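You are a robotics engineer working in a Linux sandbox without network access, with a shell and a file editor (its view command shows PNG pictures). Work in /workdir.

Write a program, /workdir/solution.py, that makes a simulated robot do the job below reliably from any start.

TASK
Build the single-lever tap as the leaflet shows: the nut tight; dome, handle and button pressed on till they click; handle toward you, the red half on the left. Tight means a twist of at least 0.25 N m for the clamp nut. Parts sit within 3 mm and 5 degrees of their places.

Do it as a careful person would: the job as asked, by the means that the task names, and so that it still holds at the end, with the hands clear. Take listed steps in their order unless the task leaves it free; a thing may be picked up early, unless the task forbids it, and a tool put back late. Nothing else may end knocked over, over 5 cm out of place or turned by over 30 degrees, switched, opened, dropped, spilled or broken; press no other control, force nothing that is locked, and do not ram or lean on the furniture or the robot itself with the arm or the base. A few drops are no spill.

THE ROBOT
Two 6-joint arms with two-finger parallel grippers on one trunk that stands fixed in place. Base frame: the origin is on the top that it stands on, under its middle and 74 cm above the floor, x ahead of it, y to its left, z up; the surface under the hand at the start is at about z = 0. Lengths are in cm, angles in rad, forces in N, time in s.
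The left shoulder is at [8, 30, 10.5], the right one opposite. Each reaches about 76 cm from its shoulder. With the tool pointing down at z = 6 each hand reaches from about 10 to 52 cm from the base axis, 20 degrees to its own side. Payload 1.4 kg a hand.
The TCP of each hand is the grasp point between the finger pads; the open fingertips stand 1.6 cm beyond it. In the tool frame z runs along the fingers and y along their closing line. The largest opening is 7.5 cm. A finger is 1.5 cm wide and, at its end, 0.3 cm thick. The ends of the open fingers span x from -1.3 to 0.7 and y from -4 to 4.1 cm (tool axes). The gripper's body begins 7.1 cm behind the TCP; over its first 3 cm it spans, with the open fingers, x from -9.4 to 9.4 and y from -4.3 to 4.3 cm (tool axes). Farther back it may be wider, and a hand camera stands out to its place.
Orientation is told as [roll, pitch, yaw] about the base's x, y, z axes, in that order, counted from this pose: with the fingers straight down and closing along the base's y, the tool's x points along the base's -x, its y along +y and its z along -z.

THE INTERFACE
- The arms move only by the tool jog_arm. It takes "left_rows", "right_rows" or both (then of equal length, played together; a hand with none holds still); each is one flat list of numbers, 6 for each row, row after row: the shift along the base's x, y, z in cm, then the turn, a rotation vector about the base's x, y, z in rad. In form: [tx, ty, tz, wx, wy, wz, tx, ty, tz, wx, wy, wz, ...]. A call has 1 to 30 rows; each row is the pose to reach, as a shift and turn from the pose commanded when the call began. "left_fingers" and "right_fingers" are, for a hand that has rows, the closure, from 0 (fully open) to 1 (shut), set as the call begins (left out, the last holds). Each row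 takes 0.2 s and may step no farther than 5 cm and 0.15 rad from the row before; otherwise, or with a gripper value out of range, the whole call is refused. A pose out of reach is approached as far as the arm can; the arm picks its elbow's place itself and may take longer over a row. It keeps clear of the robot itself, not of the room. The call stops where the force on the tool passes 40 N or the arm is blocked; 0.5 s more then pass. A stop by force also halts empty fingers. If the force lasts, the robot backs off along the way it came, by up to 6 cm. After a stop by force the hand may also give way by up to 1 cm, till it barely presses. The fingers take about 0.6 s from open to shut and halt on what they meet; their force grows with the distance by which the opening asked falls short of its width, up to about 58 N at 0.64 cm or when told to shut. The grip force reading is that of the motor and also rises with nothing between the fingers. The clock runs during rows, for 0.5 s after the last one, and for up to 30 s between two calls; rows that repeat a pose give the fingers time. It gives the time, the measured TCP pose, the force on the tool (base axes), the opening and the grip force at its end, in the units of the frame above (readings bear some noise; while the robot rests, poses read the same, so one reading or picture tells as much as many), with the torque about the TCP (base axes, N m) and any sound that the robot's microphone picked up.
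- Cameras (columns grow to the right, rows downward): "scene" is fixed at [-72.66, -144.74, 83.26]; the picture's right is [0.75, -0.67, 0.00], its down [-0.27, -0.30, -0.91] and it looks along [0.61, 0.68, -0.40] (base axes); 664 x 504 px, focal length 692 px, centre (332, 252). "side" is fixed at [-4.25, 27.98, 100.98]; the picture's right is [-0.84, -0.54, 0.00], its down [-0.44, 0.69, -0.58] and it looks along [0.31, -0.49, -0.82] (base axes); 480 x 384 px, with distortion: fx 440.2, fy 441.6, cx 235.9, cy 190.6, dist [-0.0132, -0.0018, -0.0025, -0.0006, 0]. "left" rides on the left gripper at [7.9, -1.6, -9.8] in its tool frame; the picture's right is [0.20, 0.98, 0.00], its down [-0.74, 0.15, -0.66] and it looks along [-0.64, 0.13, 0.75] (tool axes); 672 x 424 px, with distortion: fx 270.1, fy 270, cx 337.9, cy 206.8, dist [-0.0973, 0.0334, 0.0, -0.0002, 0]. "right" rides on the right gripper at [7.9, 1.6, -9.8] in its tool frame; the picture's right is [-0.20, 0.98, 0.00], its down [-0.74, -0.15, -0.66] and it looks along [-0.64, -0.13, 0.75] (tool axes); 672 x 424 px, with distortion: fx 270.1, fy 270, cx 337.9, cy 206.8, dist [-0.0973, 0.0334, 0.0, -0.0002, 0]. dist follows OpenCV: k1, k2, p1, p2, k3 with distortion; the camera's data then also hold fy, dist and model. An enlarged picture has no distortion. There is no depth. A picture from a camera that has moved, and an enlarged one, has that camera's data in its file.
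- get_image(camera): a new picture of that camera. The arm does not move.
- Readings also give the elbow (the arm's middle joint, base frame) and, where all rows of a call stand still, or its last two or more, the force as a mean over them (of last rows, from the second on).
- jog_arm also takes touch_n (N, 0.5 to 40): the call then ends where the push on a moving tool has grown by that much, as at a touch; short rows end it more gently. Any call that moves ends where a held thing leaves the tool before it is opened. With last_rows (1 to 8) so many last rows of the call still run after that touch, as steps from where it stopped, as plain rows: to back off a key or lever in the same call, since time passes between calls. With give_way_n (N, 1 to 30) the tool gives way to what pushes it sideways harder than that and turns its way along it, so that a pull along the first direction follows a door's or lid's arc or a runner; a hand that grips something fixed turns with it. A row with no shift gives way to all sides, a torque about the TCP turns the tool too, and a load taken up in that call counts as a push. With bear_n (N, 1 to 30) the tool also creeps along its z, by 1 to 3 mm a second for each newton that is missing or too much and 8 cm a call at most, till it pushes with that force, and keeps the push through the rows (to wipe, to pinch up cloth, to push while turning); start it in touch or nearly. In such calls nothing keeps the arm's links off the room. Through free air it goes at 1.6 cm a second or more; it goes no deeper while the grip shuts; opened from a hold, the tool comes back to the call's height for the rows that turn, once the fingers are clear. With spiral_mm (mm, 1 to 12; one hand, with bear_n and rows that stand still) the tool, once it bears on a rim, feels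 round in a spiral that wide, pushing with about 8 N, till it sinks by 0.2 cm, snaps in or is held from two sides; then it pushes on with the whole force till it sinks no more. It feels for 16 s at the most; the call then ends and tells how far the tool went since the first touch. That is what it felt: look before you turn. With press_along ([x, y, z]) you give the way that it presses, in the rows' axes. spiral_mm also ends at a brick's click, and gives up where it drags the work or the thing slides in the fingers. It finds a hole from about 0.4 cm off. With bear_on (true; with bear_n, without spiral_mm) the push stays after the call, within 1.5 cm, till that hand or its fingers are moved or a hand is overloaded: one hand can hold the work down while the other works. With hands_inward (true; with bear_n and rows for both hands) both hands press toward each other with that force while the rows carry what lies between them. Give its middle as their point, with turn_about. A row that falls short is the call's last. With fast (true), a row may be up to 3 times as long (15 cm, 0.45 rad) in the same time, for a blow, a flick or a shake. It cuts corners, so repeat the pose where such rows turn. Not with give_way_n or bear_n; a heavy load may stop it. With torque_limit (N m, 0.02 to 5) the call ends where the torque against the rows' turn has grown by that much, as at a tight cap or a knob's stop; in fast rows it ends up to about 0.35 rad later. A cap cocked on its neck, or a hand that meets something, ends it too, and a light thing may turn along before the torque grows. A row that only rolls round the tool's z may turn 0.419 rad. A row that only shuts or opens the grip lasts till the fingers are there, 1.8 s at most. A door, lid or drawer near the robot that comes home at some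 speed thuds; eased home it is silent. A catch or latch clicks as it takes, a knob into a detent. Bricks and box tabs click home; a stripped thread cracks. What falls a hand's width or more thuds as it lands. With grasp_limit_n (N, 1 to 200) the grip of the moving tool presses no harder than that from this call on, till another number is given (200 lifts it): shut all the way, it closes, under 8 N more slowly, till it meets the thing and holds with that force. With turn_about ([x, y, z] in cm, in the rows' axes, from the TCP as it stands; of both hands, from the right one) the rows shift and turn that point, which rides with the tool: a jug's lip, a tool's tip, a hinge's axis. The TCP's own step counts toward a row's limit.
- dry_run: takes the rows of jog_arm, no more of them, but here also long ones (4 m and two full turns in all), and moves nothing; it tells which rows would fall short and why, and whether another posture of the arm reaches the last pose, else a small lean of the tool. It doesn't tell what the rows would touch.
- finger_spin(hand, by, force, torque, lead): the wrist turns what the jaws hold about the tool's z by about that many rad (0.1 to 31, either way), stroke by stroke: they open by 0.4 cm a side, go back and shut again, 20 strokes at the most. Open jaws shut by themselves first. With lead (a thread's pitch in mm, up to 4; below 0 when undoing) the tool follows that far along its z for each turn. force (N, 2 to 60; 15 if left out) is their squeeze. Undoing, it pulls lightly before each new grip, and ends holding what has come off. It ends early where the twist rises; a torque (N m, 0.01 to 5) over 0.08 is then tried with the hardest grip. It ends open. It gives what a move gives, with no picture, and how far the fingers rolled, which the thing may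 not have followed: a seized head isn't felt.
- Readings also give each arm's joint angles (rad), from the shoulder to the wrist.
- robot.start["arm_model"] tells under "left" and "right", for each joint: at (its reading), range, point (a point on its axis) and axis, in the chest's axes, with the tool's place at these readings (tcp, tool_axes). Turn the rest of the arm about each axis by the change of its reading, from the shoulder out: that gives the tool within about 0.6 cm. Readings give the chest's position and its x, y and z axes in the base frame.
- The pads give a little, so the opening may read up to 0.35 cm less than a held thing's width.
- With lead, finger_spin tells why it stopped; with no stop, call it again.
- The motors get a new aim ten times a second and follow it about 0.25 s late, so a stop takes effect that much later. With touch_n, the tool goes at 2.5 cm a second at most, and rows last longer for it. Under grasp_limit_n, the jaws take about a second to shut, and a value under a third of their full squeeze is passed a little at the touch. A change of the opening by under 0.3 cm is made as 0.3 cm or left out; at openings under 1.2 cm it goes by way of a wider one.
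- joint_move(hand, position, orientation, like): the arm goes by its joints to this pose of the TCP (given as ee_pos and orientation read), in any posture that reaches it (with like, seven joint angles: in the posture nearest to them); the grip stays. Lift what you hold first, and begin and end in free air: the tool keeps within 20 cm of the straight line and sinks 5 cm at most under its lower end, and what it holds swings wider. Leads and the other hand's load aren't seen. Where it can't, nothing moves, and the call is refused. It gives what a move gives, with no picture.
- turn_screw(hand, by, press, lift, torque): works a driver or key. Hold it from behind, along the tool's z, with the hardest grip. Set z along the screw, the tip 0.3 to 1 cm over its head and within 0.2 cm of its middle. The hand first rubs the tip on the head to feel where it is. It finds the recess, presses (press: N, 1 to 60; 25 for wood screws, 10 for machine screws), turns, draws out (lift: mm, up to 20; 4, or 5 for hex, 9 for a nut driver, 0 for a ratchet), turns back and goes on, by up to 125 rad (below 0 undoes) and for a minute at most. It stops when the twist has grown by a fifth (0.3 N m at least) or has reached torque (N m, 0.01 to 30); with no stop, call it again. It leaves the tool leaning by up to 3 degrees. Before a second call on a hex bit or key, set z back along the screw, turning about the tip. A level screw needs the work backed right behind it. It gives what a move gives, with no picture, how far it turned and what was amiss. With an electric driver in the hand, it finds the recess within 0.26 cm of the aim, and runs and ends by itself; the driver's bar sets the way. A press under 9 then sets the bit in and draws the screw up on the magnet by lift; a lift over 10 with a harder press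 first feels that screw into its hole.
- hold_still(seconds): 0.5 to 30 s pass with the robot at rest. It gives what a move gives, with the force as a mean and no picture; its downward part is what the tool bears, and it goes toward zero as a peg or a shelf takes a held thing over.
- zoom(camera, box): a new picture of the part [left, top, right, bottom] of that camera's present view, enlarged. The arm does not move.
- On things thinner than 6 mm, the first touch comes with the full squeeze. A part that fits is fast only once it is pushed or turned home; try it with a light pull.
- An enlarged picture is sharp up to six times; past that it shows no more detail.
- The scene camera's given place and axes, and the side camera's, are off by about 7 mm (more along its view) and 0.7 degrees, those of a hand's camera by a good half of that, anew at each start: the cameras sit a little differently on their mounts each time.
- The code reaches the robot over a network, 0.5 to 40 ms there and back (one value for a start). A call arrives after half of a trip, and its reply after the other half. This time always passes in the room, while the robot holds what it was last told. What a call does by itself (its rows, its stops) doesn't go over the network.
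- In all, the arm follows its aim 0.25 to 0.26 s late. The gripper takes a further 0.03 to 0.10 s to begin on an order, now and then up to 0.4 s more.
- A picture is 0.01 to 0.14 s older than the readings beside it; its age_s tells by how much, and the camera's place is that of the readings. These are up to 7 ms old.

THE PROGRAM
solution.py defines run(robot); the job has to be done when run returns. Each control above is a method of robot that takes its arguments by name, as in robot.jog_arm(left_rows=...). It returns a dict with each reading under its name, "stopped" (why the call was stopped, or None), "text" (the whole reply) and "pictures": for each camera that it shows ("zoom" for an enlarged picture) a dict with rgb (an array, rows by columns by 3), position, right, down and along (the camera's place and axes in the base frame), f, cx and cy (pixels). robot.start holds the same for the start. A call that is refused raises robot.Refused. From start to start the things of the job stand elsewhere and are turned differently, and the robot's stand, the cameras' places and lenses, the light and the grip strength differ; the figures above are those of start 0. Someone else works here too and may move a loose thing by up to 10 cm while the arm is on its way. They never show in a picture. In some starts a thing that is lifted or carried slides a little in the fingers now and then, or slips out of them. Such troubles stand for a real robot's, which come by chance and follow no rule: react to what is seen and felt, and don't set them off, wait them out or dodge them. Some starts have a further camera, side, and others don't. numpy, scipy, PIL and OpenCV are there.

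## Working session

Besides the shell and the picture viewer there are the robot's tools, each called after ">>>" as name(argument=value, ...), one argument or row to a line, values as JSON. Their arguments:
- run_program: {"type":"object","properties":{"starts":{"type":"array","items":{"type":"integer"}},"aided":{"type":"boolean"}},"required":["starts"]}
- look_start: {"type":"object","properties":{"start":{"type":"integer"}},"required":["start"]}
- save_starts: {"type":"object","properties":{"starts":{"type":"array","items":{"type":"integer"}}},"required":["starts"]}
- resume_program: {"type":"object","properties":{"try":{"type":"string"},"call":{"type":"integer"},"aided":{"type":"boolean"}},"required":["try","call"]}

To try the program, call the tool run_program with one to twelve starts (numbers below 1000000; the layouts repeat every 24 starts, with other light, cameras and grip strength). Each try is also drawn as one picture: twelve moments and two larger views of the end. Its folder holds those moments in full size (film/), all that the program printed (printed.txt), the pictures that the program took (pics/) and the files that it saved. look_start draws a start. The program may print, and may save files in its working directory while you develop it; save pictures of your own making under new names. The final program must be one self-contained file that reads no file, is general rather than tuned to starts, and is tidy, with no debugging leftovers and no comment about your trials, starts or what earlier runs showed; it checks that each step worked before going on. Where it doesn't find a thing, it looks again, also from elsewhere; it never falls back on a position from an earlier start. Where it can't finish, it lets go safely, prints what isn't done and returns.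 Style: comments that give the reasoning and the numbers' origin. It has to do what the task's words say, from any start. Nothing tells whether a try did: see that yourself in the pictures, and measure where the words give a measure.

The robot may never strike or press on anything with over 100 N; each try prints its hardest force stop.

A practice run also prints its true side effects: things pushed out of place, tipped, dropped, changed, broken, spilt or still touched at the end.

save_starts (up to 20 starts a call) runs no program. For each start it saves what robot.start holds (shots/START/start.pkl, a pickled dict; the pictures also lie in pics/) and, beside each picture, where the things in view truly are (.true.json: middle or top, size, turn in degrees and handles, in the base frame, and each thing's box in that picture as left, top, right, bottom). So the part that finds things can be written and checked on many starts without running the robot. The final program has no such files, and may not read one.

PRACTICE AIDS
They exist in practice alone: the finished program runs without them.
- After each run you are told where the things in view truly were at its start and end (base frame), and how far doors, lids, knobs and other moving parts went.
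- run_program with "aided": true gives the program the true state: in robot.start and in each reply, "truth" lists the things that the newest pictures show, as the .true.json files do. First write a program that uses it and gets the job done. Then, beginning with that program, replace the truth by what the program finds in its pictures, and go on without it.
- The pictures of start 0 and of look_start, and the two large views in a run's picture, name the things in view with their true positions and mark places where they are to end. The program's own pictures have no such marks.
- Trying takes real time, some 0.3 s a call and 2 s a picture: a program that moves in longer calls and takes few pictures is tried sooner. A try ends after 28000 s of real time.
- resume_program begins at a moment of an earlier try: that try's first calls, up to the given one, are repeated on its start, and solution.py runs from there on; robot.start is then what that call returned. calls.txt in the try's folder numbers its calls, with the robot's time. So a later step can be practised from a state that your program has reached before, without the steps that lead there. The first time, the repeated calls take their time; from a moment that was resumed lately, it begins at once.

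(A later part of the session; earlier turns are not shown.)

```bash
cd /workdir; cat src/i_find.py src/j_survey.py
```

```text
# -------------------------------------------------------------- finding things
# What things stand on; these two are never explained away.
TABLE, BOARD = PAPER + 1, PAPER + 2
# How each kind comes to rest, apart from its turn about the upright. The spout sits on its peg,
# stands on its hub and its nose, or lies on either side.
RESTS = {kind: [np.eye(4)] for kind in SOLIDS}
RESTS["glide ring"] = [pose(p=(0, 0, 1.6))]
RESTS["spout"] = [pose(p=(0, 0, 1.2)), pose(rot([0, 0.35, 0]), (0, 0, 0.94))] + [
    pose(rot([side * math.pi / 2, 0, 0]) @ rot([0, 0, -0.1 * side]), (0, 0, 2.75)) for side in (1, -1)]
USUAL = {kind: len(rests) for kind, rests in RESTS.items()}
# The further rests are tried only for a thing that has gone from its place.
RESTS["glide ring"].append(np.eye(4))
# The rests in which a part may be put down on the bare table.
SET_DOWN = {kind: [np.eye(4)] for kind in PARTS}
SET_DOWN["spout"] = RESTS["spout"][1:4]
ROUND = ("base ring", "glide ring", "nut", "dome")
# Things that look the same after half a turn.
TWOFOLD = ("tap", "ribbed board")


def rest_of(kind, T):
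    return int(np.argmin([norm((T - rest)[2] * (1, 1, 1, 0.2)) for rest in RESTS[kind]]))


def levelled(kind, T):
    """The pose without the height and tilt that a fit's errors gave it."""
    rest = RESTS[kind][rest_of(kind, T)]
    return flat_pose(T[0, 3], T[1, 3], 0, yaw_of(T @ inv(rest))) @ rest


def at_rest(kind, T):
    """The spout may lie on other things, so its height and tilt are kept."""
    return T if kind == "spout" else levelled(kind, T)


def ramp(x, none, full):
    return np.clip((x - none) / (full - none), 0, 1)


def colour_maps(view):
    """For each material how much each pixel looks like it, 0 to 1.

    The measures are log(red/green) and log(blue/green); the limits lie between the clusters that
    the materials form in them. The teal table serves as the reference for cast and brightness.
    """
    red, green, blue = np.log(view.smooth + 8).transpose(2, 0, 1)
    u, v = red - green, blue - green
    teal = (u < -0.2) & (np.abs(v - 0.04) < 0.15)
    cast, level = (np.median(v[teal]) - 0.04, np.median(green[teal])) if teal.sum() > 500 else (0, 4.7)
    u, v, light = u + cast, v - cast, green - level
    yellow = -v - 1.7 * u
    maps = {TABLE: ramp(u, -0.07, -0.15) * ramp(np.abs(v - 0.04), 0.2, 0.12),
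            BLUE: ramp(v, 0.18, 0.3), RED: ramp(u + np.minimum(v, 0), 0.15, 0.3),
            BRASS: ramp(yellow, 0.06, 0.18) * ramp(v, -0.12, -0.22),
            WOOD: ramp(v, -0.07, -0.15) * ramp(u, 0, 0.05) * ramp(yellow, 0.25, 0.12)}
    coloured = np.maximum.reduce([maps[m] for m in (BLUE, RED, BRASS, WOOD)])
    maps[CHROME] = (1 - maps[TABLE]) * (1 - 0.8 * coloured)
    maps[WHITE] = (1 - maps[TABLE]) * (1 - coloured) * ramp(light, 0.1, 0.45)
    maps[YELLOW], maps[BOARD] = np.maximum(maps[BRASS], maps[WOOD]), maps[WOOD]
    return maps


def silhouette(view, bodies, grow):
    """The pixels that (shape, pose in the camera's axes) bodies cover, and `grow` more round them."""
    mask = np.zeros(view.rgb.shape[:2], np.uint8)
    for shape, A in bodies:
        corners = apply(A, shape.vertices)[shape.quads]
        for quad in np.round(view.pixels(corners[corners[..., 2].min(1) > 0.5])).astype(np.int32):
            cv2.fillConvexPoly(mask, quad, 1)
    return cv2.dilate(mask, np.ones((2 * grow + 1,) * 2)) > 0


def spread_out(points, count):
    """`count` of the points, each taken as far as may be from those before it."""
    chosen, far = [], np.full(len(points), np.inf)
    for _ in range(count):
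        chosen.append(points[far.argmax()])
        far = np.minimum(far, np.linalg.norm(points - chosen[-1], axis=1))
    return np.array(chosen)


_templates = {}


def template(kind, rest):
    """Groups (material, points): the thing's own materials, then a band of the ground round it.

    A point of the surface lies within the outline from every side, so one template serves all
    views. Of chrome only the top counts, for its sides mirror the table. A point of the band has
    two heights: the thing may hide its foot or its top, but never both.
    """
    if (kind, rest) not in _templates:
        shape, T = shape_of(kind, 24), RESTS[kind][rest]
        P, face = shape.surface_points(math.sqrt(shape.areas.sum() / 3000))
        P, material, up = apply(T, P), shape.material[face], shape.normals[face] @ T[2, :3]
        shown = (up > np.where(np.isin(material, (CHROME, WOOD)), 0.5, -0.5)) & ~np.isin(material, (BLACK, YELLOW))
        tree = cKDTree(P[:, :2])
        # Of a board, only what is clear of the things that stand on it.
        covered = np.array([P[column, 2].max() for column in tree.query_ball_point(P[:, :2], 0.35)]) > P[:, 2] + 0.3
        shown &= ~(covered & (material == WOOD))
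        # A lever, a tube or a peg is a group of its own, so that it can't be missing unnoticed.
        key = 2 * material + (face >= shape.main_faces)
        keys = np.unique(key[shown])
        groups = [(k // 2, spread_out(P[shown & (key == k)], 40 // len(keys))[:, None]) for k in keys]
        band = 0.6 + 0.06 * shape.radius
        x, y = (np.arange(P[:, k].min() - 2 * band, P[:, k].max() + 2 * band, band / 3) for k in (0, 1))
        around = np.stack(np.meshgrid(x, y), -1).reshape(-1, 2)
        around = spread_out(around[np.abs(tree.query(around)[0] - band) < band / 4], 32)
        heights = [P[column, 2] for column in tree.query_ball_point(around, 2 * band)]
        pairs = np.array([[(*p, z.min()), (*p, z.max())] for p, z in zip(around, heights)])
        groups.append((BOARD if (kind, rest) == ("glide ring", 0) else TABLE, pairs))
        _templates[kind, rest] = groups
    return _templates[kind, rest]


def borne_out(groups, evidence_at):
    """For each group of a template how well the evidence bears it out, 0 to 1; what is hidden gives 0.5."""
    means = np.array([sum(functools.reduce(np.maximum, [evidence_at(material, p) for p in pair]) for pair in points)
                      / len(points) for material, points in groups])
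    return np.maximum(0.5 + 0.5 * means, 0)


class Sight:
    """What one picture says about the table's top: evidence for each material, from -1 to 1.

    Pixels that the robot hides, or that a known thing explains, say 0.
    """
    RANGE = 85.0

    def __init__(self, view):
        self.view, maps = view, colour_maps(view)
        free = ~silhouette(view, view.blockers, 3)
        self.evidence = {m: ((2 * p - 1) * free).astype(np.float32) for m, p in maps.items()}
        # Teal things in the room are small beside the table.
        teal = cv2.morphologyEx(((maps[TABLE] > 0.5) & free).astype(np.uint8), cv2.MORPH_OPEN, np.ones((5, 5)))
        _, labels, stats, _ = cv2.connectedComponentsWithStats(teal)
        areas = np.r_[0, stats[1:, cv2.CC_STAT_AREA]]
        v, u = np.nonzero((areas > max(0.1 * areas.max(), 500))[labels][::3, ::3])
        self.table_pixels = 3 * np.stack([u, v], 1).astype(np.int32)
        # Beyond the table's outline the walls look like chrome and the floor like wood.
        over = np.zeros(free.shape, np.uint8)
        if len(u):
            cv2.fillConvexPoly(over, cv2.convexHull(self.table_pixels), 1)
        for m in (CHROME, WHITE, WOOD, RED):
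            self.evidence[m] = np.where(over, self.evidence[m], np.minimum(self.evidence[m], 0))

    def table_points(self):
        P = self.view.on_level(self.table_pixels, 0)
        return P[np.linalg.norm(P - self.view.eye, axis=1) < self.RANGE, :2]

    def explain(self, shape, T):
        """Takes a found thing out of the evidence for its own materials."""
        body, own = (shape, inv(self.view.T) @ T), set(shape.material)
        mask, pale = silhouette(self.view, [body], 2), {CHROME, WHITE}
        for m, evidence in self.evidence.items():
            if m in (TABLE, BOARD):
                evidence[mask] = np.maximum(evidence[mask], 0.3)
            elif m in own or PAPER in own or m in pale and own & pale:
                evidence[mask] = np.minimum(evidence[mask], 0)
        self.view.blockers.append(body)

    def explained(self):
        return [(shape, self.view.T @ A) for shape, A in self.view.blockers[2:]]

    def agreement(self, kind, T):
        rest = rest_of(kind, T)
        T = T @ inv(RESTS[kind][rest])

        def evidence_at(material, point):
            uv = self.view.project(apply(T, point))
            return self.evidence[material][round(uv[1]), round(uv[0])] if self.view.inside(uv, 0) else 0.0
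        shares = borne_out(template(kind, rest), evidence_at)
        return math.sqrt(shares.mean() * shares.min())

    def candidates(self, kind, rest, count, near=None, reach=None):
        """The likeliest poses of a kind on the table, or within `reach` of the place `near`."""
        view, shape, points = self.view, shape_of(kind, 24), self.table_points()
        if len(points) < 50:
            return []
        step = 0.3 if shape.radius < 2 else 0.5 if shape.radius < 8 else 0.7
        hull = cv2.convexHull(points.astype(np.float32))[:, 0]
        lo, hi = hull.min(0) - 4, hull.max(0) + 4
        if near is not None:
            lo, hi = np.maximum(lo, near[:2] - reach), np.minimum(hi, near[:2] + reach)
        if (hi - lo).min() < 2 * step:
            return []
        nx, ny = ((hi - lo) / step).astype(int)
        pad = int(2.2 * shape.radius / step) + 8
        allowed = cv2.fillConvexPoly(np.zeros((ny, nx), np.uint8), np.round((hull - lo) / step).astype(np.int32), 1)
        allowed = cv2.dilate(allowed, np.ones((int(8 / step),) * 2))
        K = np.array([[view.f, 0, view.centre[0]], [0, view.f, view.centre[1]], [0, 0, 1]])
        A, levels = inv(view.T), {}

        def from_above(material, cell):
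            """For each place on the grid the evidence at a point that lies `cell` steps off it."""
            i, j, h = cell
            if (material, h) not in levels:
                H = K @ np.c_[A[:3, :2] * step, apply(A, np.append(lo - pad * step, h * step))]
                levels[material, h] = cv2.warpPerspective(self.evidence[material], H, (nx + 2 * pad, ny + 2 * pad),
                                                          flags=cv2.INTER_LINEAR | cv2.WARP_INVERSE_MAP)
            return levels[material, h][pad + j:pad + j + ny, pad + i:pad + i + nx]

        turns = 1 if kind in ROUND else 12 if shape.radius < 5 else 48
        yaws = np.arange(turns // (1 + (kind in TWOFOLD))) * 2 * math.pi / turns
        groups = template(kind, rest)
        votes = allowed * np.array([
            borne_out([(m, np.round(points @ rot([0, 0, yaw]).T / step).astype(int).tolist()) for m, points in groups],
                      from_above).prod(0) for yaw in yaws]) ** (1 / len(groups))
        found, apart = [], int(max(2.5, 0.25 * shape.radius) / step)
        for _ in range(count):
            k, j, i = np.unravel_index(votes.argmax(), votes.shape)
            if votes[k, j, i] < 0.55:
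                break
            found.append(flat_pose(*(lo + step * np.array([i, j])), 0, yaws[k]) @ RESTS[kind][rest])
            votes[:, max(j - apart, 0):j + apart + 1, max(i - apart, 0):i + apart + 1] = 0
        return found


# Where the leaflet's title and twelve drawings darken the paper, in squares of 1.5 cm.
PRINT = np.array([[".+#".index(c) for c in row] for row in """
    .+###############+..........
    .++++++++++++++++...........
    ....+.......++.....++....++.
    ....##....++....++.....++...
    ...+##+...##...++#+...+##...
    .######.+###+..+###+..+##+..
    ..+###++++#+++++##+++.+#++..
    .......++++++++++++++...+...
    .......+.....+.....+#.....+.
    ..........+.................
    ...++.....+.....##.....##...
    ...##.....++....+#.....##...
    ...++....+++....+#.....#+...
    .......+.....+..+....++++...
    .......+.....+...#....+##+..
    ...+............+#....####..
    ..........+.....+#+...+##+..
    ...++..........#####........
    ..++#+...+++....+##+........
    """.split()], np.float32)


def match_print(view, planes):
    """Lays a picture onto leaning planes, and slides the leaflet's print over each; gives the best Fit.

    The print may slide 30 cm sideways, and 4.5 cm up or down to make up for the camera's error of pitch.
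    """
    (rows, columns), up, sideways = PRINT.shape, 3, 20
    i, j = np.mgrid[-up:rows + up, -sideways:columns + sideways]
    grid = apply(SHEET, np.stack([0 * i, 1.5 * j - 20.25, 28.95 - 1.5 * i], -1))
    uv = np.concatenate([view.project(apply(T, grid)) for T in planes]).astype(np.float32)
    # Brass, wood and grey all are darkest in blue.
    ink = -np.log(cv2.GaussianBlur(view.smooth[..., 2], (0, 0), 2) + 8)
    free = (~silhouette(view, view.blockers, 5)).astype(np.float32)
    ink, free = (cv2.remap(layer, uv, None, cv2.INTER_NEAREST) for layer in (ink - ink.mean(), free))
    # A normalised correlation over the squares that show.
    n, p, pp, k, kp, kk = (cv2.matchTemplate(free * ink ** a, PRINT ** b, cv2.TM_CCORR)
                           for a, b in ((0, 0), (0, 1), (0, 2), (1, 0), (1, 1), (2, 0)))
    match = (n * kp - k * p) / np.sqrt(np.maximum((n * pp - p * p) * (n * kk - k * k), 1))
    match *= np.sqrt(np.clip(n / (0.4 * PRINT.size), 0, 1)) * (np.arange(len(n)) % len(i) <= 2 * up)[:, None]
    row, column = np.unravel_index(match.argmax(), match.shape)
    slid = SHEET[:3, :3] @ (0, 1.5 * (column - sideways), 1.5 * (up - row % len(i)))
    return Fit(planes[row // len(i)] @ pose(p=slid), float(match.max()))
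# ------------------------------------------------------------- looking around
# Large things first: once they are explained, their pieces can't pass for small ones.
STAGES = [("tap",), ("peg board", "ribbed board"), ("spout",), ("glide ring",),
          ("base ring", "nut", "dome", "handle", "cartridge", "button")]


def freedom_of(kind, shift=1.5):
    """How far a thing may be from its guessed rest; the spout may lie on other things."""
    if kind == "spout":
        return spread((shift, shift, 0.6), 0.08, 0.12)
    return spread((shift, shift, 0.03), 0.004, 0.15)


def rated(sight, kind, fit):
    """Gives a fit its quality: mainly from its edges, less for wrong colours or for showing only in part."""
    # Wood before wood and chrome that mirrors the table leave some edges faint even in a right fit.
    edges = fit.score / {"ribbed board": 0.85, "dome": 0.92, "spout": 0.92}.get(kind, 1) * min(fit.count / 40, 1)
    fit.kind, fit.colour = kind, sight.agreement(kind, fit.T)
    colours = ramp(fit.colour, 0.35, 0.5) * (0.8 + 0.2 * ramp(fit.colour, 0.5, 0.8))
    fit.quality = edges * min(fit.share / 0.75, 1) * colours - 0.004 * fit.surprise
    if norm(fit.T[:3, 3] - sight.view.eye) > 65:
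        # From so far a tube or a rib is a few pixels, and a nearer look may overrule this one.
        fit.quality = min(fit.quality, Thing.SURE - 0.03)
    return fit


def variants(kind, T):
    """Poses near T from which a fit would not get to each other by itself."""
    if kind == "tap":
        return [T @ flat_pose(0, 0, 0, a) for a in np.arange(12) * math.pi / 12]
    if kind == "spout":
        return [T @ pose(rot([0, pitch, yaw])) for pitch in (0, -0.1, 0.1) for yaw in (0, -0.1, 0.1)]
    return [T]


def offers(cell, arm, sight, kind, rests):
    """The two best fits of a kind in a whole picture, or three where two are to be found."""
    fits = [rated(sight, kind, refine([sight.view], shape_of(kind, 24), T, cell.doubt(arm, T, freedom_of(kind)),
                                      (10, 7, 5, 3, 2)))
            for rest in range(rests) for T in sight.candidates(kind, rest, 3)]
    fits = [fit for fit in fits if fit.quality * ramp(fit.colour, 0.1, 0.7) > (0.3 if kind == "tap" else 0.42)]
    return sorted(fits, key=lambda fit: -fit.quality * fit.colour)[:2 + (kind == "glide ring")]


def colour_match(view, maps, shape, T):
    """The sum of the evidence (-1 to 1) at the shown points of a shape's painted faces, and their number."""
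    P, face = shape.surface_points(shape.radius / 22)
    A = inv(view.T) @ T
    C, material = apply(A, P), shape.material[face]
    shown = shape.facing(inv(A)[:3, 3])[face] & np.isin(material, (BRASS, WOOD, BLUE, RED, YELLOW))
    shown &= view.inside(view.pixels(C))
    shown[shown] = ~view.hidden(C[shown], [(shape, A), *view.blockers])
    u, v = np.round(view.pixels(C[shown])).astype(int).T
    # The cartridge's rib is small and all that tells its turn, so it counts threefold.
    return sum((2 * maps[m][v, u] - 1)[material[shown] == m].sum() * (3 if m == YELLOW else 1)
               for m in set(material[shown])), len(u)


def examine(cell, arm, kind, T, others, freedom):
    """Fits a thing in an enlarged picture. Colours tell how the cartridge and the button are turned."""
    shape = shape_of(kind)
    view = arm.look(apply(T, shape.middle), shape.radius + 1.5)
    view.blockers += [(other, inv(view.T) @ B) for other, B in others]
    fit = search(view, shape, variants(kind, T), cell.doubt(arm, T, freedom), keep=3)
    if kind in ("cartridge", "button"):
        maps, turns = colour_maps(view), [flat_pose(0, 0, 0, a) for a in np.arange(36) * math.pi / 18]
        match = np.array([total - count for total, count in
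                          (colour_match(view, maps, shape_of(kind, 24), fit.T @ turn) for turn in turns)])
        likely = [turns[k] for k in np.argsort(-match)[:9] if match[k] >= match.max() - 12]
        fit = max((refine([view], shape, fit.T @ turn, cell.doubt(arm, T @ turn, freedom), (10, 7, 5, 3, 2),
                          prior=T @ turn) for turn in likely), key=lambda f: f.score)
    fit.view = view
    return fit


def blur(cell, arm, T):
    """By how many cm the arm's errors may misplace a thing at T beside the tap: twice their deviation."""
    return 2 * math.sqrt(cell.doubt(arm, T, 0, cell.tap_found).diagonal()[:3].max())


def read_leaflet(cell, arm, sight):
    """The leaflet stands behind the tap and faces whoever works here: that gives the tap's front.
    The wall is behind the leaflet, and the tap's board is clamped square to it."""
    leaflet, view, shape = cell.leaflet, sight.view, shape_of("leaflet", 24)
    if not leaflet.sure or blur(cell, arm, leaflet.T) < leaflet.blur - 0.3:
        planes = [cell.tap @ flat_pose(0, 0, 0, side + turn) @ pose(p=(-back, 0, 0))
                  for side in (0, math.pi)[:2 - leaflet.sure] for turn in np.arange(-4, 5) * 0.05
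                  for back in np.arange(8, 44, 1.5)]
        match = match_print(view, planes)
        standing, freedom = at_rest("leaflet", match.T), freedom_of("leaflet", 3)
        fit = refine([view], shape, match.T, cell.doubt(arm, standing, freedom), (8, 6, 4, 3, 2), prior=standing)
        # The print alone matches by 0.5 to 0.9, anything else by less than 0.45 and without the edges.
        if match.score + 0.2 * fit.score > 0.58 + 0.2 * leaflet.sure:
            leaflet.T = at_rest("leaflet", cell.learn(arm, view, fit, freedom) if fit.score > 0.7 else fit.T)
            leaflet.quality, leaflet.blur = 1.0, blur(cell, arm, leaflet.T) + 2 * (1 - fit.score)
            cell.calibration.x[-1] += math.pi * (cell.tap[:3, 0] @ leaflet.T[:3, 0] < 0)
            # Its stand is 19.3 cm deep; cable ducts stand out from the wall some 3 cm farther.
            rear = apply(inv(cell.tap) @ leaflet.T, [(-19.3, -21, 0), (-19.3, 21, 0)])[:, 0].min()
            cell.walls = [cuboid((rear - 100, -200, -10), (rear + 3, 200, 200), cell.tap)]
    if leaflet.sure:
        sight.explain(shape, leaflet.T)


def check_known(cell, arm, sight):
    """Explains the things that are where they were; one whose place is bare counts as lost."""
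    view = sight.view
    if cell.tap_found:
        shape, others = cell.tap_shapes()
        fit = search(view, shape, [cell.tap], cell.doubt(arm, cell.tap, CLAMPED, True), others)
        total, count = colour_match(view, colour_maps(view), shape, fit.T)
        if fit.score > 0.6 and fit.count > 80 and fit.surprise < 30 and total > 0.3 * count > 25:
            cell.learn(arm, view, fit, CLAMPED, True)
        for body in [(shape, cell.tap), *others]:
            sight.explain(*body)
        read_leaflet(cell, arm, sight)
    for thing in sorted(cell.loose(cell.leaflet), key=lambda t: -shape_of(t.kind, 24).radius):
        shape = shape_of(thing.kind, 24)
        middle = apply(inv(view.T) @ thing.T, shape.middle)
        if not thing.sure or not view.inside(view.pixels(middle), -view.f * shape.radius / max(middle[2], 5)):
            continue
        doubt = cell.doubt(arm, thing.T, freedom_of(thing.kind, max(thing.blur, 0.6)))
        fit = rated(sight, thing.kind, search(view, shape, [thing.T], doubt, keep=1))
        now = blur(cell, arm, thing.T)
        if fit.quality > 0.5:
            sight.explain(shape, fit.T)
            if fit.quality > Thing.SURE and now < thing.blur + 0.2 and norm(middle) < 25 + 4 * shape.radius:
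                thing.T, thing.blur = at_rest(thing.kind, fit.T), now
        elif norm(middle) < 45 and now < 2 and sight.agreement(thing.kind, thing.T) < 0.3:
            thing.quality = 0.0
        else:
            sight.explain(shape, thing.T)


def scan(cell, arm, thorough=False):
    """Takes a picture where the arm stands, and places all that it shows of the missing things."""
    sight = Sight(arm.look())
    check_known(cell, arm, sight)
    for stage in STAGES:
        missing = [thing for thing in cell.things if not thing.sure and thing.kind in stage]
        rests = {t.kind: len(RESTS[t.kind]) if thorough or t.T is not None and not t.quality else USUAL[t.kind]
                 for t in missing}
        if stage == ("tap",) and not cell.tap_found:
            rests = {"tap": 1}
        before, others = sight.view.T, sight.explained()
        fits = [rated(sight, kind, examine(cell, arm, kind, at_rest(kind, offer.T), others, freedom_of(kind)))
                for kind in rests for offer in offers(cell, arm, sight, kind, rests[kind])]
        for fit in sorted(fits, key=lambda fit: -fit.quality):
            T = sight.view.T @ inv(before) @ fit.T
            same = [t for t in cell.loose() if t.kind == fit.kind and norm(gap(t.T, T)[:3]) < 3.5]
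            thing = min((t for t in same or missing if t in missing and t.kind == fit.kind),
                        key=lambda t: t.quality, default=None)
            sure = fit.quality >= Thing.SURE
            if thing is None:
                wanted = fit.kind == "tap" and sure and not cell.tap_found
            else:
                wanted = sure or fit.quality > 0.5 and all(norm(T[:3, 3] - p) > 4 for p in thing.refuted)
            if not wanted or sight.agreement(fit.kind, T) < 0.8 * fit.colour:
                continue
            if sure and sight.view.T is before and stage in STAGES[:2]:
                T = cell.learn(arm, fit.view, fit, freedom_of(fit.kind))
                sight.view.T = fit.view.T
            if thing is None:
                cell.calibration.set_tap(arm, T)
                cell.tap_found = True
            else:
                missing.remove(thing)
                if fit.quality > thing.quality:
                    thing.T, thing.quality, thing.blur = at_rest(fit.kind, T), fit.quality, blur(cell, arm, T)
            sight.explain(shape_of(fit.kind, 24), T)
            if thing is None:
                read_leaflet(cell, arm, sight)
    return sight.view


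def stance(arm, heading, out, height, lean):
    q = arm.kin.inverse(tool_pose((arm.kin.base[0] + out, arm.kin.base[1], height), 0, lean))[0]
    return np.r_[heading, q[1:]]


def outlooks(cell, arm, centre):
    """Postures to look from. Till the wall is known the arm stays drawn in and turns only inward."""
    headings = np.arange(-2.1 if cell.walls else 0, 2.5, 0.3)
    qs = [stance(arm, h, *s) for h in headings for s in ((17, 21.5, 0.3), (16, 17.5, 0.0))]
    if cell.walls:
        bearing = math.atan2(*(centre[:2] - arm.kin.base)[::-1])
        for turn, back in itertools.product((-1.2, -0.6, 0, 0.6, 1.2), (0, 10, 20)):
            place = flat_pose(*centre[:2], 20, bearing + turn) @ pose(p=(-back, 0, 0))
            q, margin = arm.kin.inverse(tool_pose(place[:3, 3], bearing + turn, 0.1))
            qs += [q] * int(margin > 0.05)
    qs = np.array(qs)
    return qs[room(arm, qs, hand_balls(0), cell.space(arm)) > 2.5]


def shown_by(arm, q, spots):
    """How well the camera shows each spot from a posture, 0 to 1; the shut fingers hide a wedge."""
    C = apply(inv(arm.true_pose(q) @ arm.mount), spots)
    x, y = (C[:, :2] / np.maximum(C[:, 2:], 1)).T
    shown = (np.abs(x) < 1.1) & (np.abs(y) < 0.66) & (np.abs(x) > 0.08 + 0.6 * (y + 0.05)) | (
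        (np.abs(x) < 0.5) & (y > -0.66) & (y < -0.25))
    return shown * ramp(np.linalg.norm(C, axis=1), 85, 30)


def survey(cell, wanted, tries):
    """Looks from wherever most of the unseen table shows, till the wanted things are found."""
    spots = np.stack(np.meshgrid(np.arange(-18, 90, 4.0), np.arange(-90, 91, 4.0), [1.0]), -1).reshape(-1, 3)
    unseen, used = np.ones(len(spots)), []
    for count in range(tries):
        # What lies partly under something else never scores well, so the bar sinks as the search goes on.
        missing = [thing for thing in wanted if thing.quality < max(0.64 - 0.02 * max(count - 2, 0), 0.5)]
        if cell.tap_found and not missing:
            break
        gone = [thing.T[:3, 3] for thing in missing if thing.T is not None]
        # The parts lie round the tap; a moved or dropped one lies near where it was.
        centre, reach = (gone[0], 12) if gone else (cell.tap[:3, 3], 28) if cell.tap_found else ((35, 0, 0), 50)
        worth = unseen / (1 + (np.linalg.norm(spots - centre, axis=1) / (reach + 3 * count)) ** 4)
        worth *= Space(cell.walls).distance(spots) > 0 if cell.walls else 1
        choices = [((worth * shown_by(arm, q, spots)).sum() / (1 + 0.2 * norm(q - arm.read_angles())), arm, q)
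                   for arm in cell.arms if arm.held is None for q in outlooks(cell, arm, centre)
                   if not any(arm is a and norm(q - p) < 0.1 for a, p in used)]
        if not choices:
            break
        _, arm, q = max(choices, key=lambda choice: choice[0])
        used.append((arm, q))
        try:
            travel(arm, q, opening=0)
        except Setback:
            continue
        view = scan(cell, arm, thorough=count >= 8)
        C = apply(inv(view.T), spots)
        C[:, 2] = np.maximum(C[:, 2], 1)
        unseen *= 1 - 0.8 * shown_by(arm, q, spots) * ~view.hidden(C, view.blockers)


def wake_up(cell):
    """Draws both hands up and in without turning the arms, which is safe whatever stands about."""
    for arm in cell.arms:
        if arm.fit_mount(cell.robot.start["pictures"][arm.name]) < 0.6:
            arm.fit_mount(cell.call("get_image", camera=arm.name)["pictures"][arm.name])
        q = arm.kin.inverse(arm.aim)[0]
        up = arm.kin.inverse(shifted(arm.aim, (-1.5, 0, 4)))[0]
        arm.run(path_through(arm, [q, up, tucked(arm, q[0])], 3.2)[0], opening=0)
    for arm in cell.arms:
        scan(cell, arm)
```

```bash
cd /workdir; cat src/k_handle.py src/l_fit.py
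```

```text
# ---------------------------------------------------------- taking and leaving
# A part on the tap has about 1 mm of play round the axis; its height and its turn are in question.
ON_TAP = spread((0.06, 0.06, 0.4), 0.025, 0.15)
# The fingers let go this much wider than the part.
LETTING_GO = 1.4


def middle_of(cell, thing):
    return apply(cell.pose_of(thing), shape_of(thing.kind).middle)


def go_to_view(cell, arm, thing, near, whim):
    """Moves to a posture close to the angles `near` from which the camera sees a thing well, if there is one.

    A loose thing is seen steeply and with all that lies round it, with the fingers 10 cm over the
    table. A part on the tap is seen closer and more from the side, which shows its height.
    """
    closest, slant = (20, 0.9) if thing in cell.stack else (26, 0.55)
    point = middle_of(cell, thing)
    bearing = math.atan2(*(point[:2] - arm.kin.base)[::-1])
    poses = []
    for turn, lean in itertools.product(np.arange(-6, 7) * 0.3, (-0.15, 0.1, 0.35, 0.6)):
        T = tool_pose(point, bearing + turn, lean)
        poses += [shifted(T, point - apply(T @ arm.mount, (closest + farther) * unit((0, row, 1))))
                  for row in (-0.45, -0.2) for farther in (0, 4, 9, 15)]
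    q, margin = arm.kin.inverse(np.array(poses))
    cameras = np.array(poses) @ arm.mount
    rays = cameras[:, :3, 3] - point
    sight_lines = point + unit(rays)[:, None] * np.array([4, 6, 8, 11, 14, 18])[:, None]
    # All of the thing should be in the picture's upper half, which is free of the fingers.
    C = carried(np.linalg.inv(cameras), part_balls(thing.kind, cell.pose_of(thing)))
    cut_off = ((np.abs(C[..., 1] / C[..., 2] + 0.3) > 0.38) | (np.abs(C[..., 0] / C[..., 2]) > 1.1)).mean(1)
    cost = (0.6 * np.linalg.norm(q - near, axis=1) + 0.1 * np.linalg.norm(rays, axis=1) + 6 * cut_off
            + 1.5 * np.abs(np.arccos(unit(rays)[:, 2]) - slant) + whim * cell.chance.random(len(q))
            + 2 * ramp(cell.space(but=thing).distance(sight_lines).min(1), 1.5, -0.5))
    gaps = room(arm, q, hand_balls(FULL_OPENING), cell.space(arm))
    cost = np.where((margin > 0.05) & (gaps > 2), cost + 0.5 * np.maximum(4 - gaps, 0), np.inf)
    if cost.min() < np.inf:
        travel(arm, q[cost.argmin()], FULL_OPENING)
    return cost.min() < np.inf


def inspect(cell, arm, thing, guesses=()):
    """Measures how a part sits on the tap, also trying `guesses` in the tap's axes; tells whether it shows."""
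    shape = shape_of(thing.kind)
    view = arm.look(middle_of(cell, thing), max(shape.radius + 1.5, 6 if guesses else 4.5))
    cell.measure_tap(arm, view, but=thing)
    tap, others = cell.tap_shapes(but=thing)
    poses = [cell.tap @ T for T in (cell.stack[thing], *guesses)]
    fit = search(view, shape, poses, cell.doubt(arm, poses[0], ON_TAP, True), [(tap, cell.tap), *others], keep=4)
    if fit.score < 0.5 or fit.count < 40:
        return False
    T = cell.learn(arm, view, fit, ON_TAP, True)
    cell.stack[thing] = inv(cell.tap) @ T
    return True


def locate(cell, arm, thing, whole):
    """Finds a part's exact pose from where the hand is; gives by how many cm it was off.

    Only a picture that holds the `whole` spout tells its height and tilt where it lies on something.
    """
    before, kind = middle_of(cell, thing), thing.kind
    if thing in cell.stack:
        if not inspect(cell, arm, thing):
            raise Setback(f"the {kind} doesn't show on the tap")
    else:
        T, shift = levelled(kind, thing.T), max(thing.blur / 2, 0.8)
        freedom = spread((shift, shift, 0.03), 0.004, 0.15)
        if kind == "spout" and cell.space(but=thing).clearance(part_balls(kind, T)) < 0.5:
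            T, freedom = thing.T, freedom_of(kind, shift) if whole else spread((shift, shift, 0.15), 0.02, 0.1)
        fit = examine(cell, arm, kind, T, [(shape_of(k, 24), A) for k, A in cell.standing(thing)], freedom)
        if fit.score < 0.55 or fit.count < 60:
            thing.quality = 0.0
            thing.refuted.append(thing.T[:3, 3])
            raise Setback(f"the {kind} isn't where it was")
        # A fit that is far from its guess tells of a moved part, not of the arm's errors.
        thing.T = cell.learn(arm, fit.view, fit, freedom) if fit.surprise < 30 else fit.T
        thing.quality, thing.blur = max(thing.quality, fit.score), blur(cell, arm, thing.T)
    return norm(middle_of(cell, thing) - before)


def look_over(cell, arm, thing, near, whim):
    """Looks at a part and its neighbours from a safe height; tells whether it lay where it was thought to."""
    park(cell.other(arm))
    if go_to_view(cell, arm, thing, near, whim):
        before = middle_of(cell, thing)
        scan(cell, arm)
        if norm(middle_of(cell, thing) - before) > 4:
            return False
        locate(cell, arm, thing, whole=True)
    return True


def grip(cell, plan):
    """Takes a last look from over the part and shuts the fingers on it; False if it has moved."""
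    arm, thing = plan.arm, plan.thing
    park(cell.other(arm))
    travel(arm, shifted(cell.pose_of(thing) @ plan.grasp, HOVER * UP), plan.opening)
    for _ in range(3):
        arm.steady(shifted(cell.pose_of(thing) @ plan.grasp, HOVER * UP))
        arm.take_up_load()
        off = locate(cell, arm, thing, whole=False)
        if off > 1.5:
            return False
        if off < 0.4:
            break
    T = cell.pose_of(thing) @ plan.grasp
    arm.settle(shifted(T, 3 * UP), 0.15)
    held_up = 0.0
    for _ in range(4):
        off = arm.steady(T)
        # Friction holds a stretched arm up by 0.4 cm at the most; what adds up to twice that is a touch.
        held_up += off[2]
        if held_up > 0.8:
            arm.line(shifted(T, HOVER * UP))
            raise Setback(f"the fingers met something on their way to the {thing.kind}")
        if norm(off[:3]) < 0.15:
            break
        arm.take_up_load()
    arm.set_opening(0)
    # The pads give by up to 0.35 cm.
    if not plan.width - 0.5 < arm.opening < plan.width + 0.15:
        arm.set_opening(plan.opening)
        arm.line(shifted(T, HOVER * UP))
        raise Setback(f"the fingers didn't shut on the {thing.kind}")
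    arm.held, arm.held_width, thing.quality = thing, arm.opening, 1.0
    arm.in_hand = inv(arm.true_pose()) @ cell.pose_of(thing)
    # The fingers draw the part to their middle.
    arm.in_hand[1, 3] -= apply(arm.in_hand, plan.grasp[:3, 3])[1]
    cell.stack.pop(thing, None)
    return True


def take(cell, planner, whim):
    """Grips a part as `planner` tells, planning anew after each look; gives the plan that it followed."""
    looked = set()
    for _ in range(7):
        plan = planner()
        arm, thing = plan.arm, plan.thing
        if (arm, thing) not in looked:
            near = arm.angles(cell.pose_of(thing) @ plan.grasp) if plan.cost < math.inf else arm.read_angles()
            if look_over(cell, arm, thing, near, whim):
                looked.add((arm, thing))
        elif plan.cost == math.inf:
            raise Setback(f"no hand can get at the {thing.kind}")
        elif grip(cell, plan):
            return plan
    raise Setback(f"the {thing.kind} doesn't stay in its place")


def look_in_hand(cell, arm):
    shape = shape_of(arm.held.kind)
    cell.measure_held(arm, arm.look(apply(arm.true_pose() @ arm.in_hand, shape.middle), shape.radius + 1.5))


def lift(cell, arm):
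    # The spout has to come off its peg, and its weight makes the arm sag by 1 cm.
    arm.steady(shifted(arm.true_pose(), (HOVER + 2 * (arm.held.kind == "spout")) * UP))
    arm.take_up_load()
    look_in_hand(cell, arm)


def let_go(cell, arm, on_tap=None):
    """Opens the hand and draws it up. The part is left on the table, or at the pose `on_tap`."""
    thing, tool = arm.held, arm.true_pose()
    arm.set_opening(arm.held_width + LETTING_GO + 0.15)
    arm.held, rise = None, HOVER
    if on_tap is None:
        thing.T, thing.blur = at_rest(thing.kind, tool @ arm.in_hand), 2.0
    else:
        cell.stack[thing] = on_tap
        if norm(tool[:2, 3] - cell.tap[:2, 3]) < 2:
            rise = max(stack_top(cell) + 1.5 + TIP - tool[2, 3], 3)
    if abs(tool[2, 1]) > 0.2:
        # One finger is partly under the part, so the hand first draws back along the fingers.
        tool = tool @ pose(p=(0, 0, -2))
        arm.line(tool)
    arm.line(shifted(tool, rise * UP))


def put_down(cell, arm, wish=None):
    """Sets the held part on a free spot of the table: on the one wished for, if the hand can get there."""
    thing = arm.held
    poses = placements(cell, thing)
    poses = poses if wish is None else np.concatenate([[wish], poses])
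    # Fingertips that reach below the part keep it a little over the table.
    drops = np.array([0, 0.4, 0.8])
    poses = raised(poses, drops)
    cost = pose_cost(arm, poses @ inv(arm.in_hand), (0, HOVER), hand_balls(arm.held_width + 1),
                     planning_space(cell, arm, thing), least=0.05)
    cost += 5 * drops[:, None] + 0.5 * cell.chance.random(cost.shape)
    cost[:, :1] -= 10 * (wish is not None)
    if not np.isfinite(cost).any():
        raise Setback(f"no place to put the {thing.kind} down")
    T = poses[np.unravel_index(cost.argmin(), cost.shape)]
    travel(arm, shifted(T @ inv(arm.in_hand), HOVER * UP))
    look_in_hand(cell, arm)
    arm.settle(shifted(T @ inv(arm.in_hand), 2.5 * UP), 0.2)
    # The table is where the hand stays behind its command.
    for height in np.arange(0.8, -1.8, -0.5):
        if arm.steady(shifted(T @ inv(arm.in_hand), height * UP))[2] > 0.3:
            break
    let_go(cell, arm)
# ------------------------------------------------------------ work on the tap
class Fitting:
    """Leads a held part along the tap's axis. Heights are those of its underside over the table."""

    def __init__(self, cell, step, plan):
        self.cell, self.step, self.arm, self.target = cell, step, plan.arm, plan.target
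        self.clicks = cell.clicks

    def goal(self, z, turn=0.0):
        return self.cell.tap @ flat_pose(0, 0, z - self.target[2, 3], turn) @ self.target

    def tool_at(self, z, turn=0.0):
        return self.goal(z, turn) @ inv(self.arm.in_hand)

    @property
    def place(self):
        return self.arm.true_pose() @ self.arm.in_hand

    @property
    def height(self):
        return self.place[2, 3]

    def cost_at(self, tool, opening, least):
        return pose_cost(self.arm, tool, (0,), hand_balls(opening), self.cell.space(self.arm), least)

    def see(self, below=0.5, radius=4.5):
        """One picture shows both the part and the tap, so the arm's errors drop out between them."""
        view = self.arm.look(self.cell.tap[:3, 3] + (self.height - below) * UP, radius)
        self.cell.measure_held(self.arm, view)
        self.cell.measure_tap(self.arm, view)

    def play(self, heights, forces=0.0, turns=0.0, tremor=0.8):
        """Plays rows of heights, downward forces and turns; gives the height at which the part ends."""
        commands = [self.arm.angles(self.tool_at(z, turn), force)
                    for z, force, turn in np.broadcast(heights, forces, turns)]
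        self.arm.tremble(commands + commands[-1:] * 2, tremor, 4)
        return self.height

    def align(self, z, tolerance):
        """Brings the part onto the axis at a height. The fits have 0.8 to 1 mm of play."""
        for _ in range(5):
            off = gap(self.place, self.goal(z))
            if norm(off[:2]) < tolerance and abs(off[2]) < 0.2 and norm(off[3:5]) < 0.012 and abs(off[5]) < 0.02:
                return
            self.arm.steady(self.tool_at(z))
            self.arm.take_up_load()
            self.see()

    def approach(self):
        """Carries the part over the tap, as high as the arm can, till the camera has shown where it is."""
        top, entry = stack_top(self.cell), self.step.part.entry
        for above in (4, 3, 2.2, 1.5):
            if self.arm.kin.inverse(self.tool_at(top + above))[1] > 0.06:
                break
        travel(self.arm, self.tool_at(top + above))
        # The board's edges in the wider picture tell how the tap is turned.
        self.see(below=top / 2, radius=10)
        self.arm.steady(self.tool_at(top + 1.5))
        self.arm.take_up_load()
        self.see()
        way = np.array([self.tool_at(z) for z in (max(self.step.seat, LOWEST), entry)])
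        if not np.isfinite(self.cost_at(way, self.arm.held_width + 0.8, -0.15)).all():
            raise Setback(f"the {self.step.kind} has slid too far in the fingers")
        if top > entry + 0.1:
            self.align(top + 0.5, 0.15)

    def slide_on(self, edge):
        """Feels the part over an edge with 4 N and leads it down; where it hangs, it is aligned anew."""
        halt = self.step.halt
        for _ in range(5):
            self.align(edge + 0.4, 0.07)
            z = self.play(np.r_[np.linspace(self.height, edge - 0.1, 5), [edge - 0.1] * 6],
                          np.r_[[0] * 5, 1, 2, 3, 4, 4, 4])
            while halt + 0.1 < z < edge - 0.35:
                # A stretch of 1.5 cm can't press harder than about 10 N.
                edge, z = z, self.play(np.linspace(z, max(z - 1.5, halt), 5))
            if z < halt + 0.25:
                return
            self.see()
            edge = self.height
        raise Setback(f"the {self.step.kind} doesn't slide on")

    def press(self):
        """Pushes harder till the click is heard. Without one, a pull of 5 N tells whether the part holds."""
        step = self.step
        # The arm stops by itself at 40 N.
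        for force in np.linspace(0.6 * step.part.click, min(1.3 * step.part.click + 10, 36), 5):
            self.play([step.halt] * 3, force, tremor=0.5)
            if self.cell.clicks > self.clicks:
                break
        pressed = self.play(step.seat, np.linspace(force, 0, 4), tremor=0.5)
        step.secured = self.cell.clicks > self.clicks
        if not step.secured:
            step.secured = self.play(step.seat, [-2, -5, -5, -5], tremor=0.5) < pressed + 0.45
            self.play(step.seat, [0, 3, 3, 0], tremor=0.5)

    def stroke(self, z, turn, end, twists):
        """Turns the nut clockwise till `end` or till it is tight; gives where it ended, and whether tight.

        The joints' friction shows in the twist, so only what it has beyond its usual value counts.
        Tight is then 0.45 N m, well over the 0.25 asked for, or 0.3 for long where the pads slip.
        """
        beyond = [0.0]
        while turn > end:
            # Near the end the twist grows by 2.3 N m a radian.
            start, turn = turn, max(turn - (0.24 if beyond[-1] < 0.18 else 0.07), end)
            self.play(z, 4.0, [(start + turn) / 2, turn], tremor=0)
            twists.append(self.arm.reading("wrist_torque")[2])
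            beyond.append(twists[-1] - np.clip(np.median(twists), 0, 0.3))
            if min(beyond[-2:]) > 0.45 or min(beyond[-8:]) > 0.3:
                return turn, True
        return turn, False

    def tighten(self):
        """Screws the nut down stroke by stroke. It is tight when two grips in a row find it so."""
        step, arm = self.step, self.arm
        z, wide = (step.seat + step.halt) / 2, step.part.width + LETTING_GO
        turns = np.arange(-11, 12) * 0.2
        barred = turns[self.cost_at(np.array([self.tool_at(z, turn) for turn in turns]), wide, 0.25) > 2.5]
        end, start = barred[barred < -0.5].max(initial=-2.2) + 0.2, barred[barred > 0.5].min(initial=2.2) - 0.2
        turn, twists, was_tight, turned = 0.0, [], False, 0.0
        # The thread takes three turns, and its start may be up to one turn away.
        while turned < 6 * 2 * math.pi:
            before = turn
            turn, tight = self.stroke(z, turn, end, twists)
            self.play(z, 0.0, [turn], tremor=0)
            if tight and was_tight:
                step.secured = True
                return
            was_tight, turned = tight, turned + before - turn
            arm.set_opening(wide)
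            back = min(start, max(end + 1.2, 0.4)) if tight else start
            self.play(z, 0.0, np.linspace(turn, back, int(abs(back - turn) / 0.12) + 3), tremor=0.6)
            turn = back
            arm.set_opening(0)
            if abs(arm.opening - arm.held_width) > 0.4:
                raise Setback("the fingers didn't shut on the nut")
        raise Setback("the nut doesn't get tight")

    def finish(self):
        """Brings home a part that has slid on, and lets go of it."""
        step = self.step
        if step.kind == "nut":
            self.tighten()
        elif step.part.click:
            self.press()
        elif step.halt <= step.seat:
            self.play(step.halt, [2, 4, 6, 6, 6, 3, 0])
        let_go(self.cell, self.arm, step.home(yaw_of(self.target)))

    def swivel(self):
        turn = wrap(yaw_of(inv(self.goal(self.height)) @ self.place))
        self.play(self.height, 0.0, np.r_[np.linspace(turn, 0, int(abs(turn) / 0.05) + 2), [0] * 4])
        let_go(self.cell, self.arm, self.target)
```

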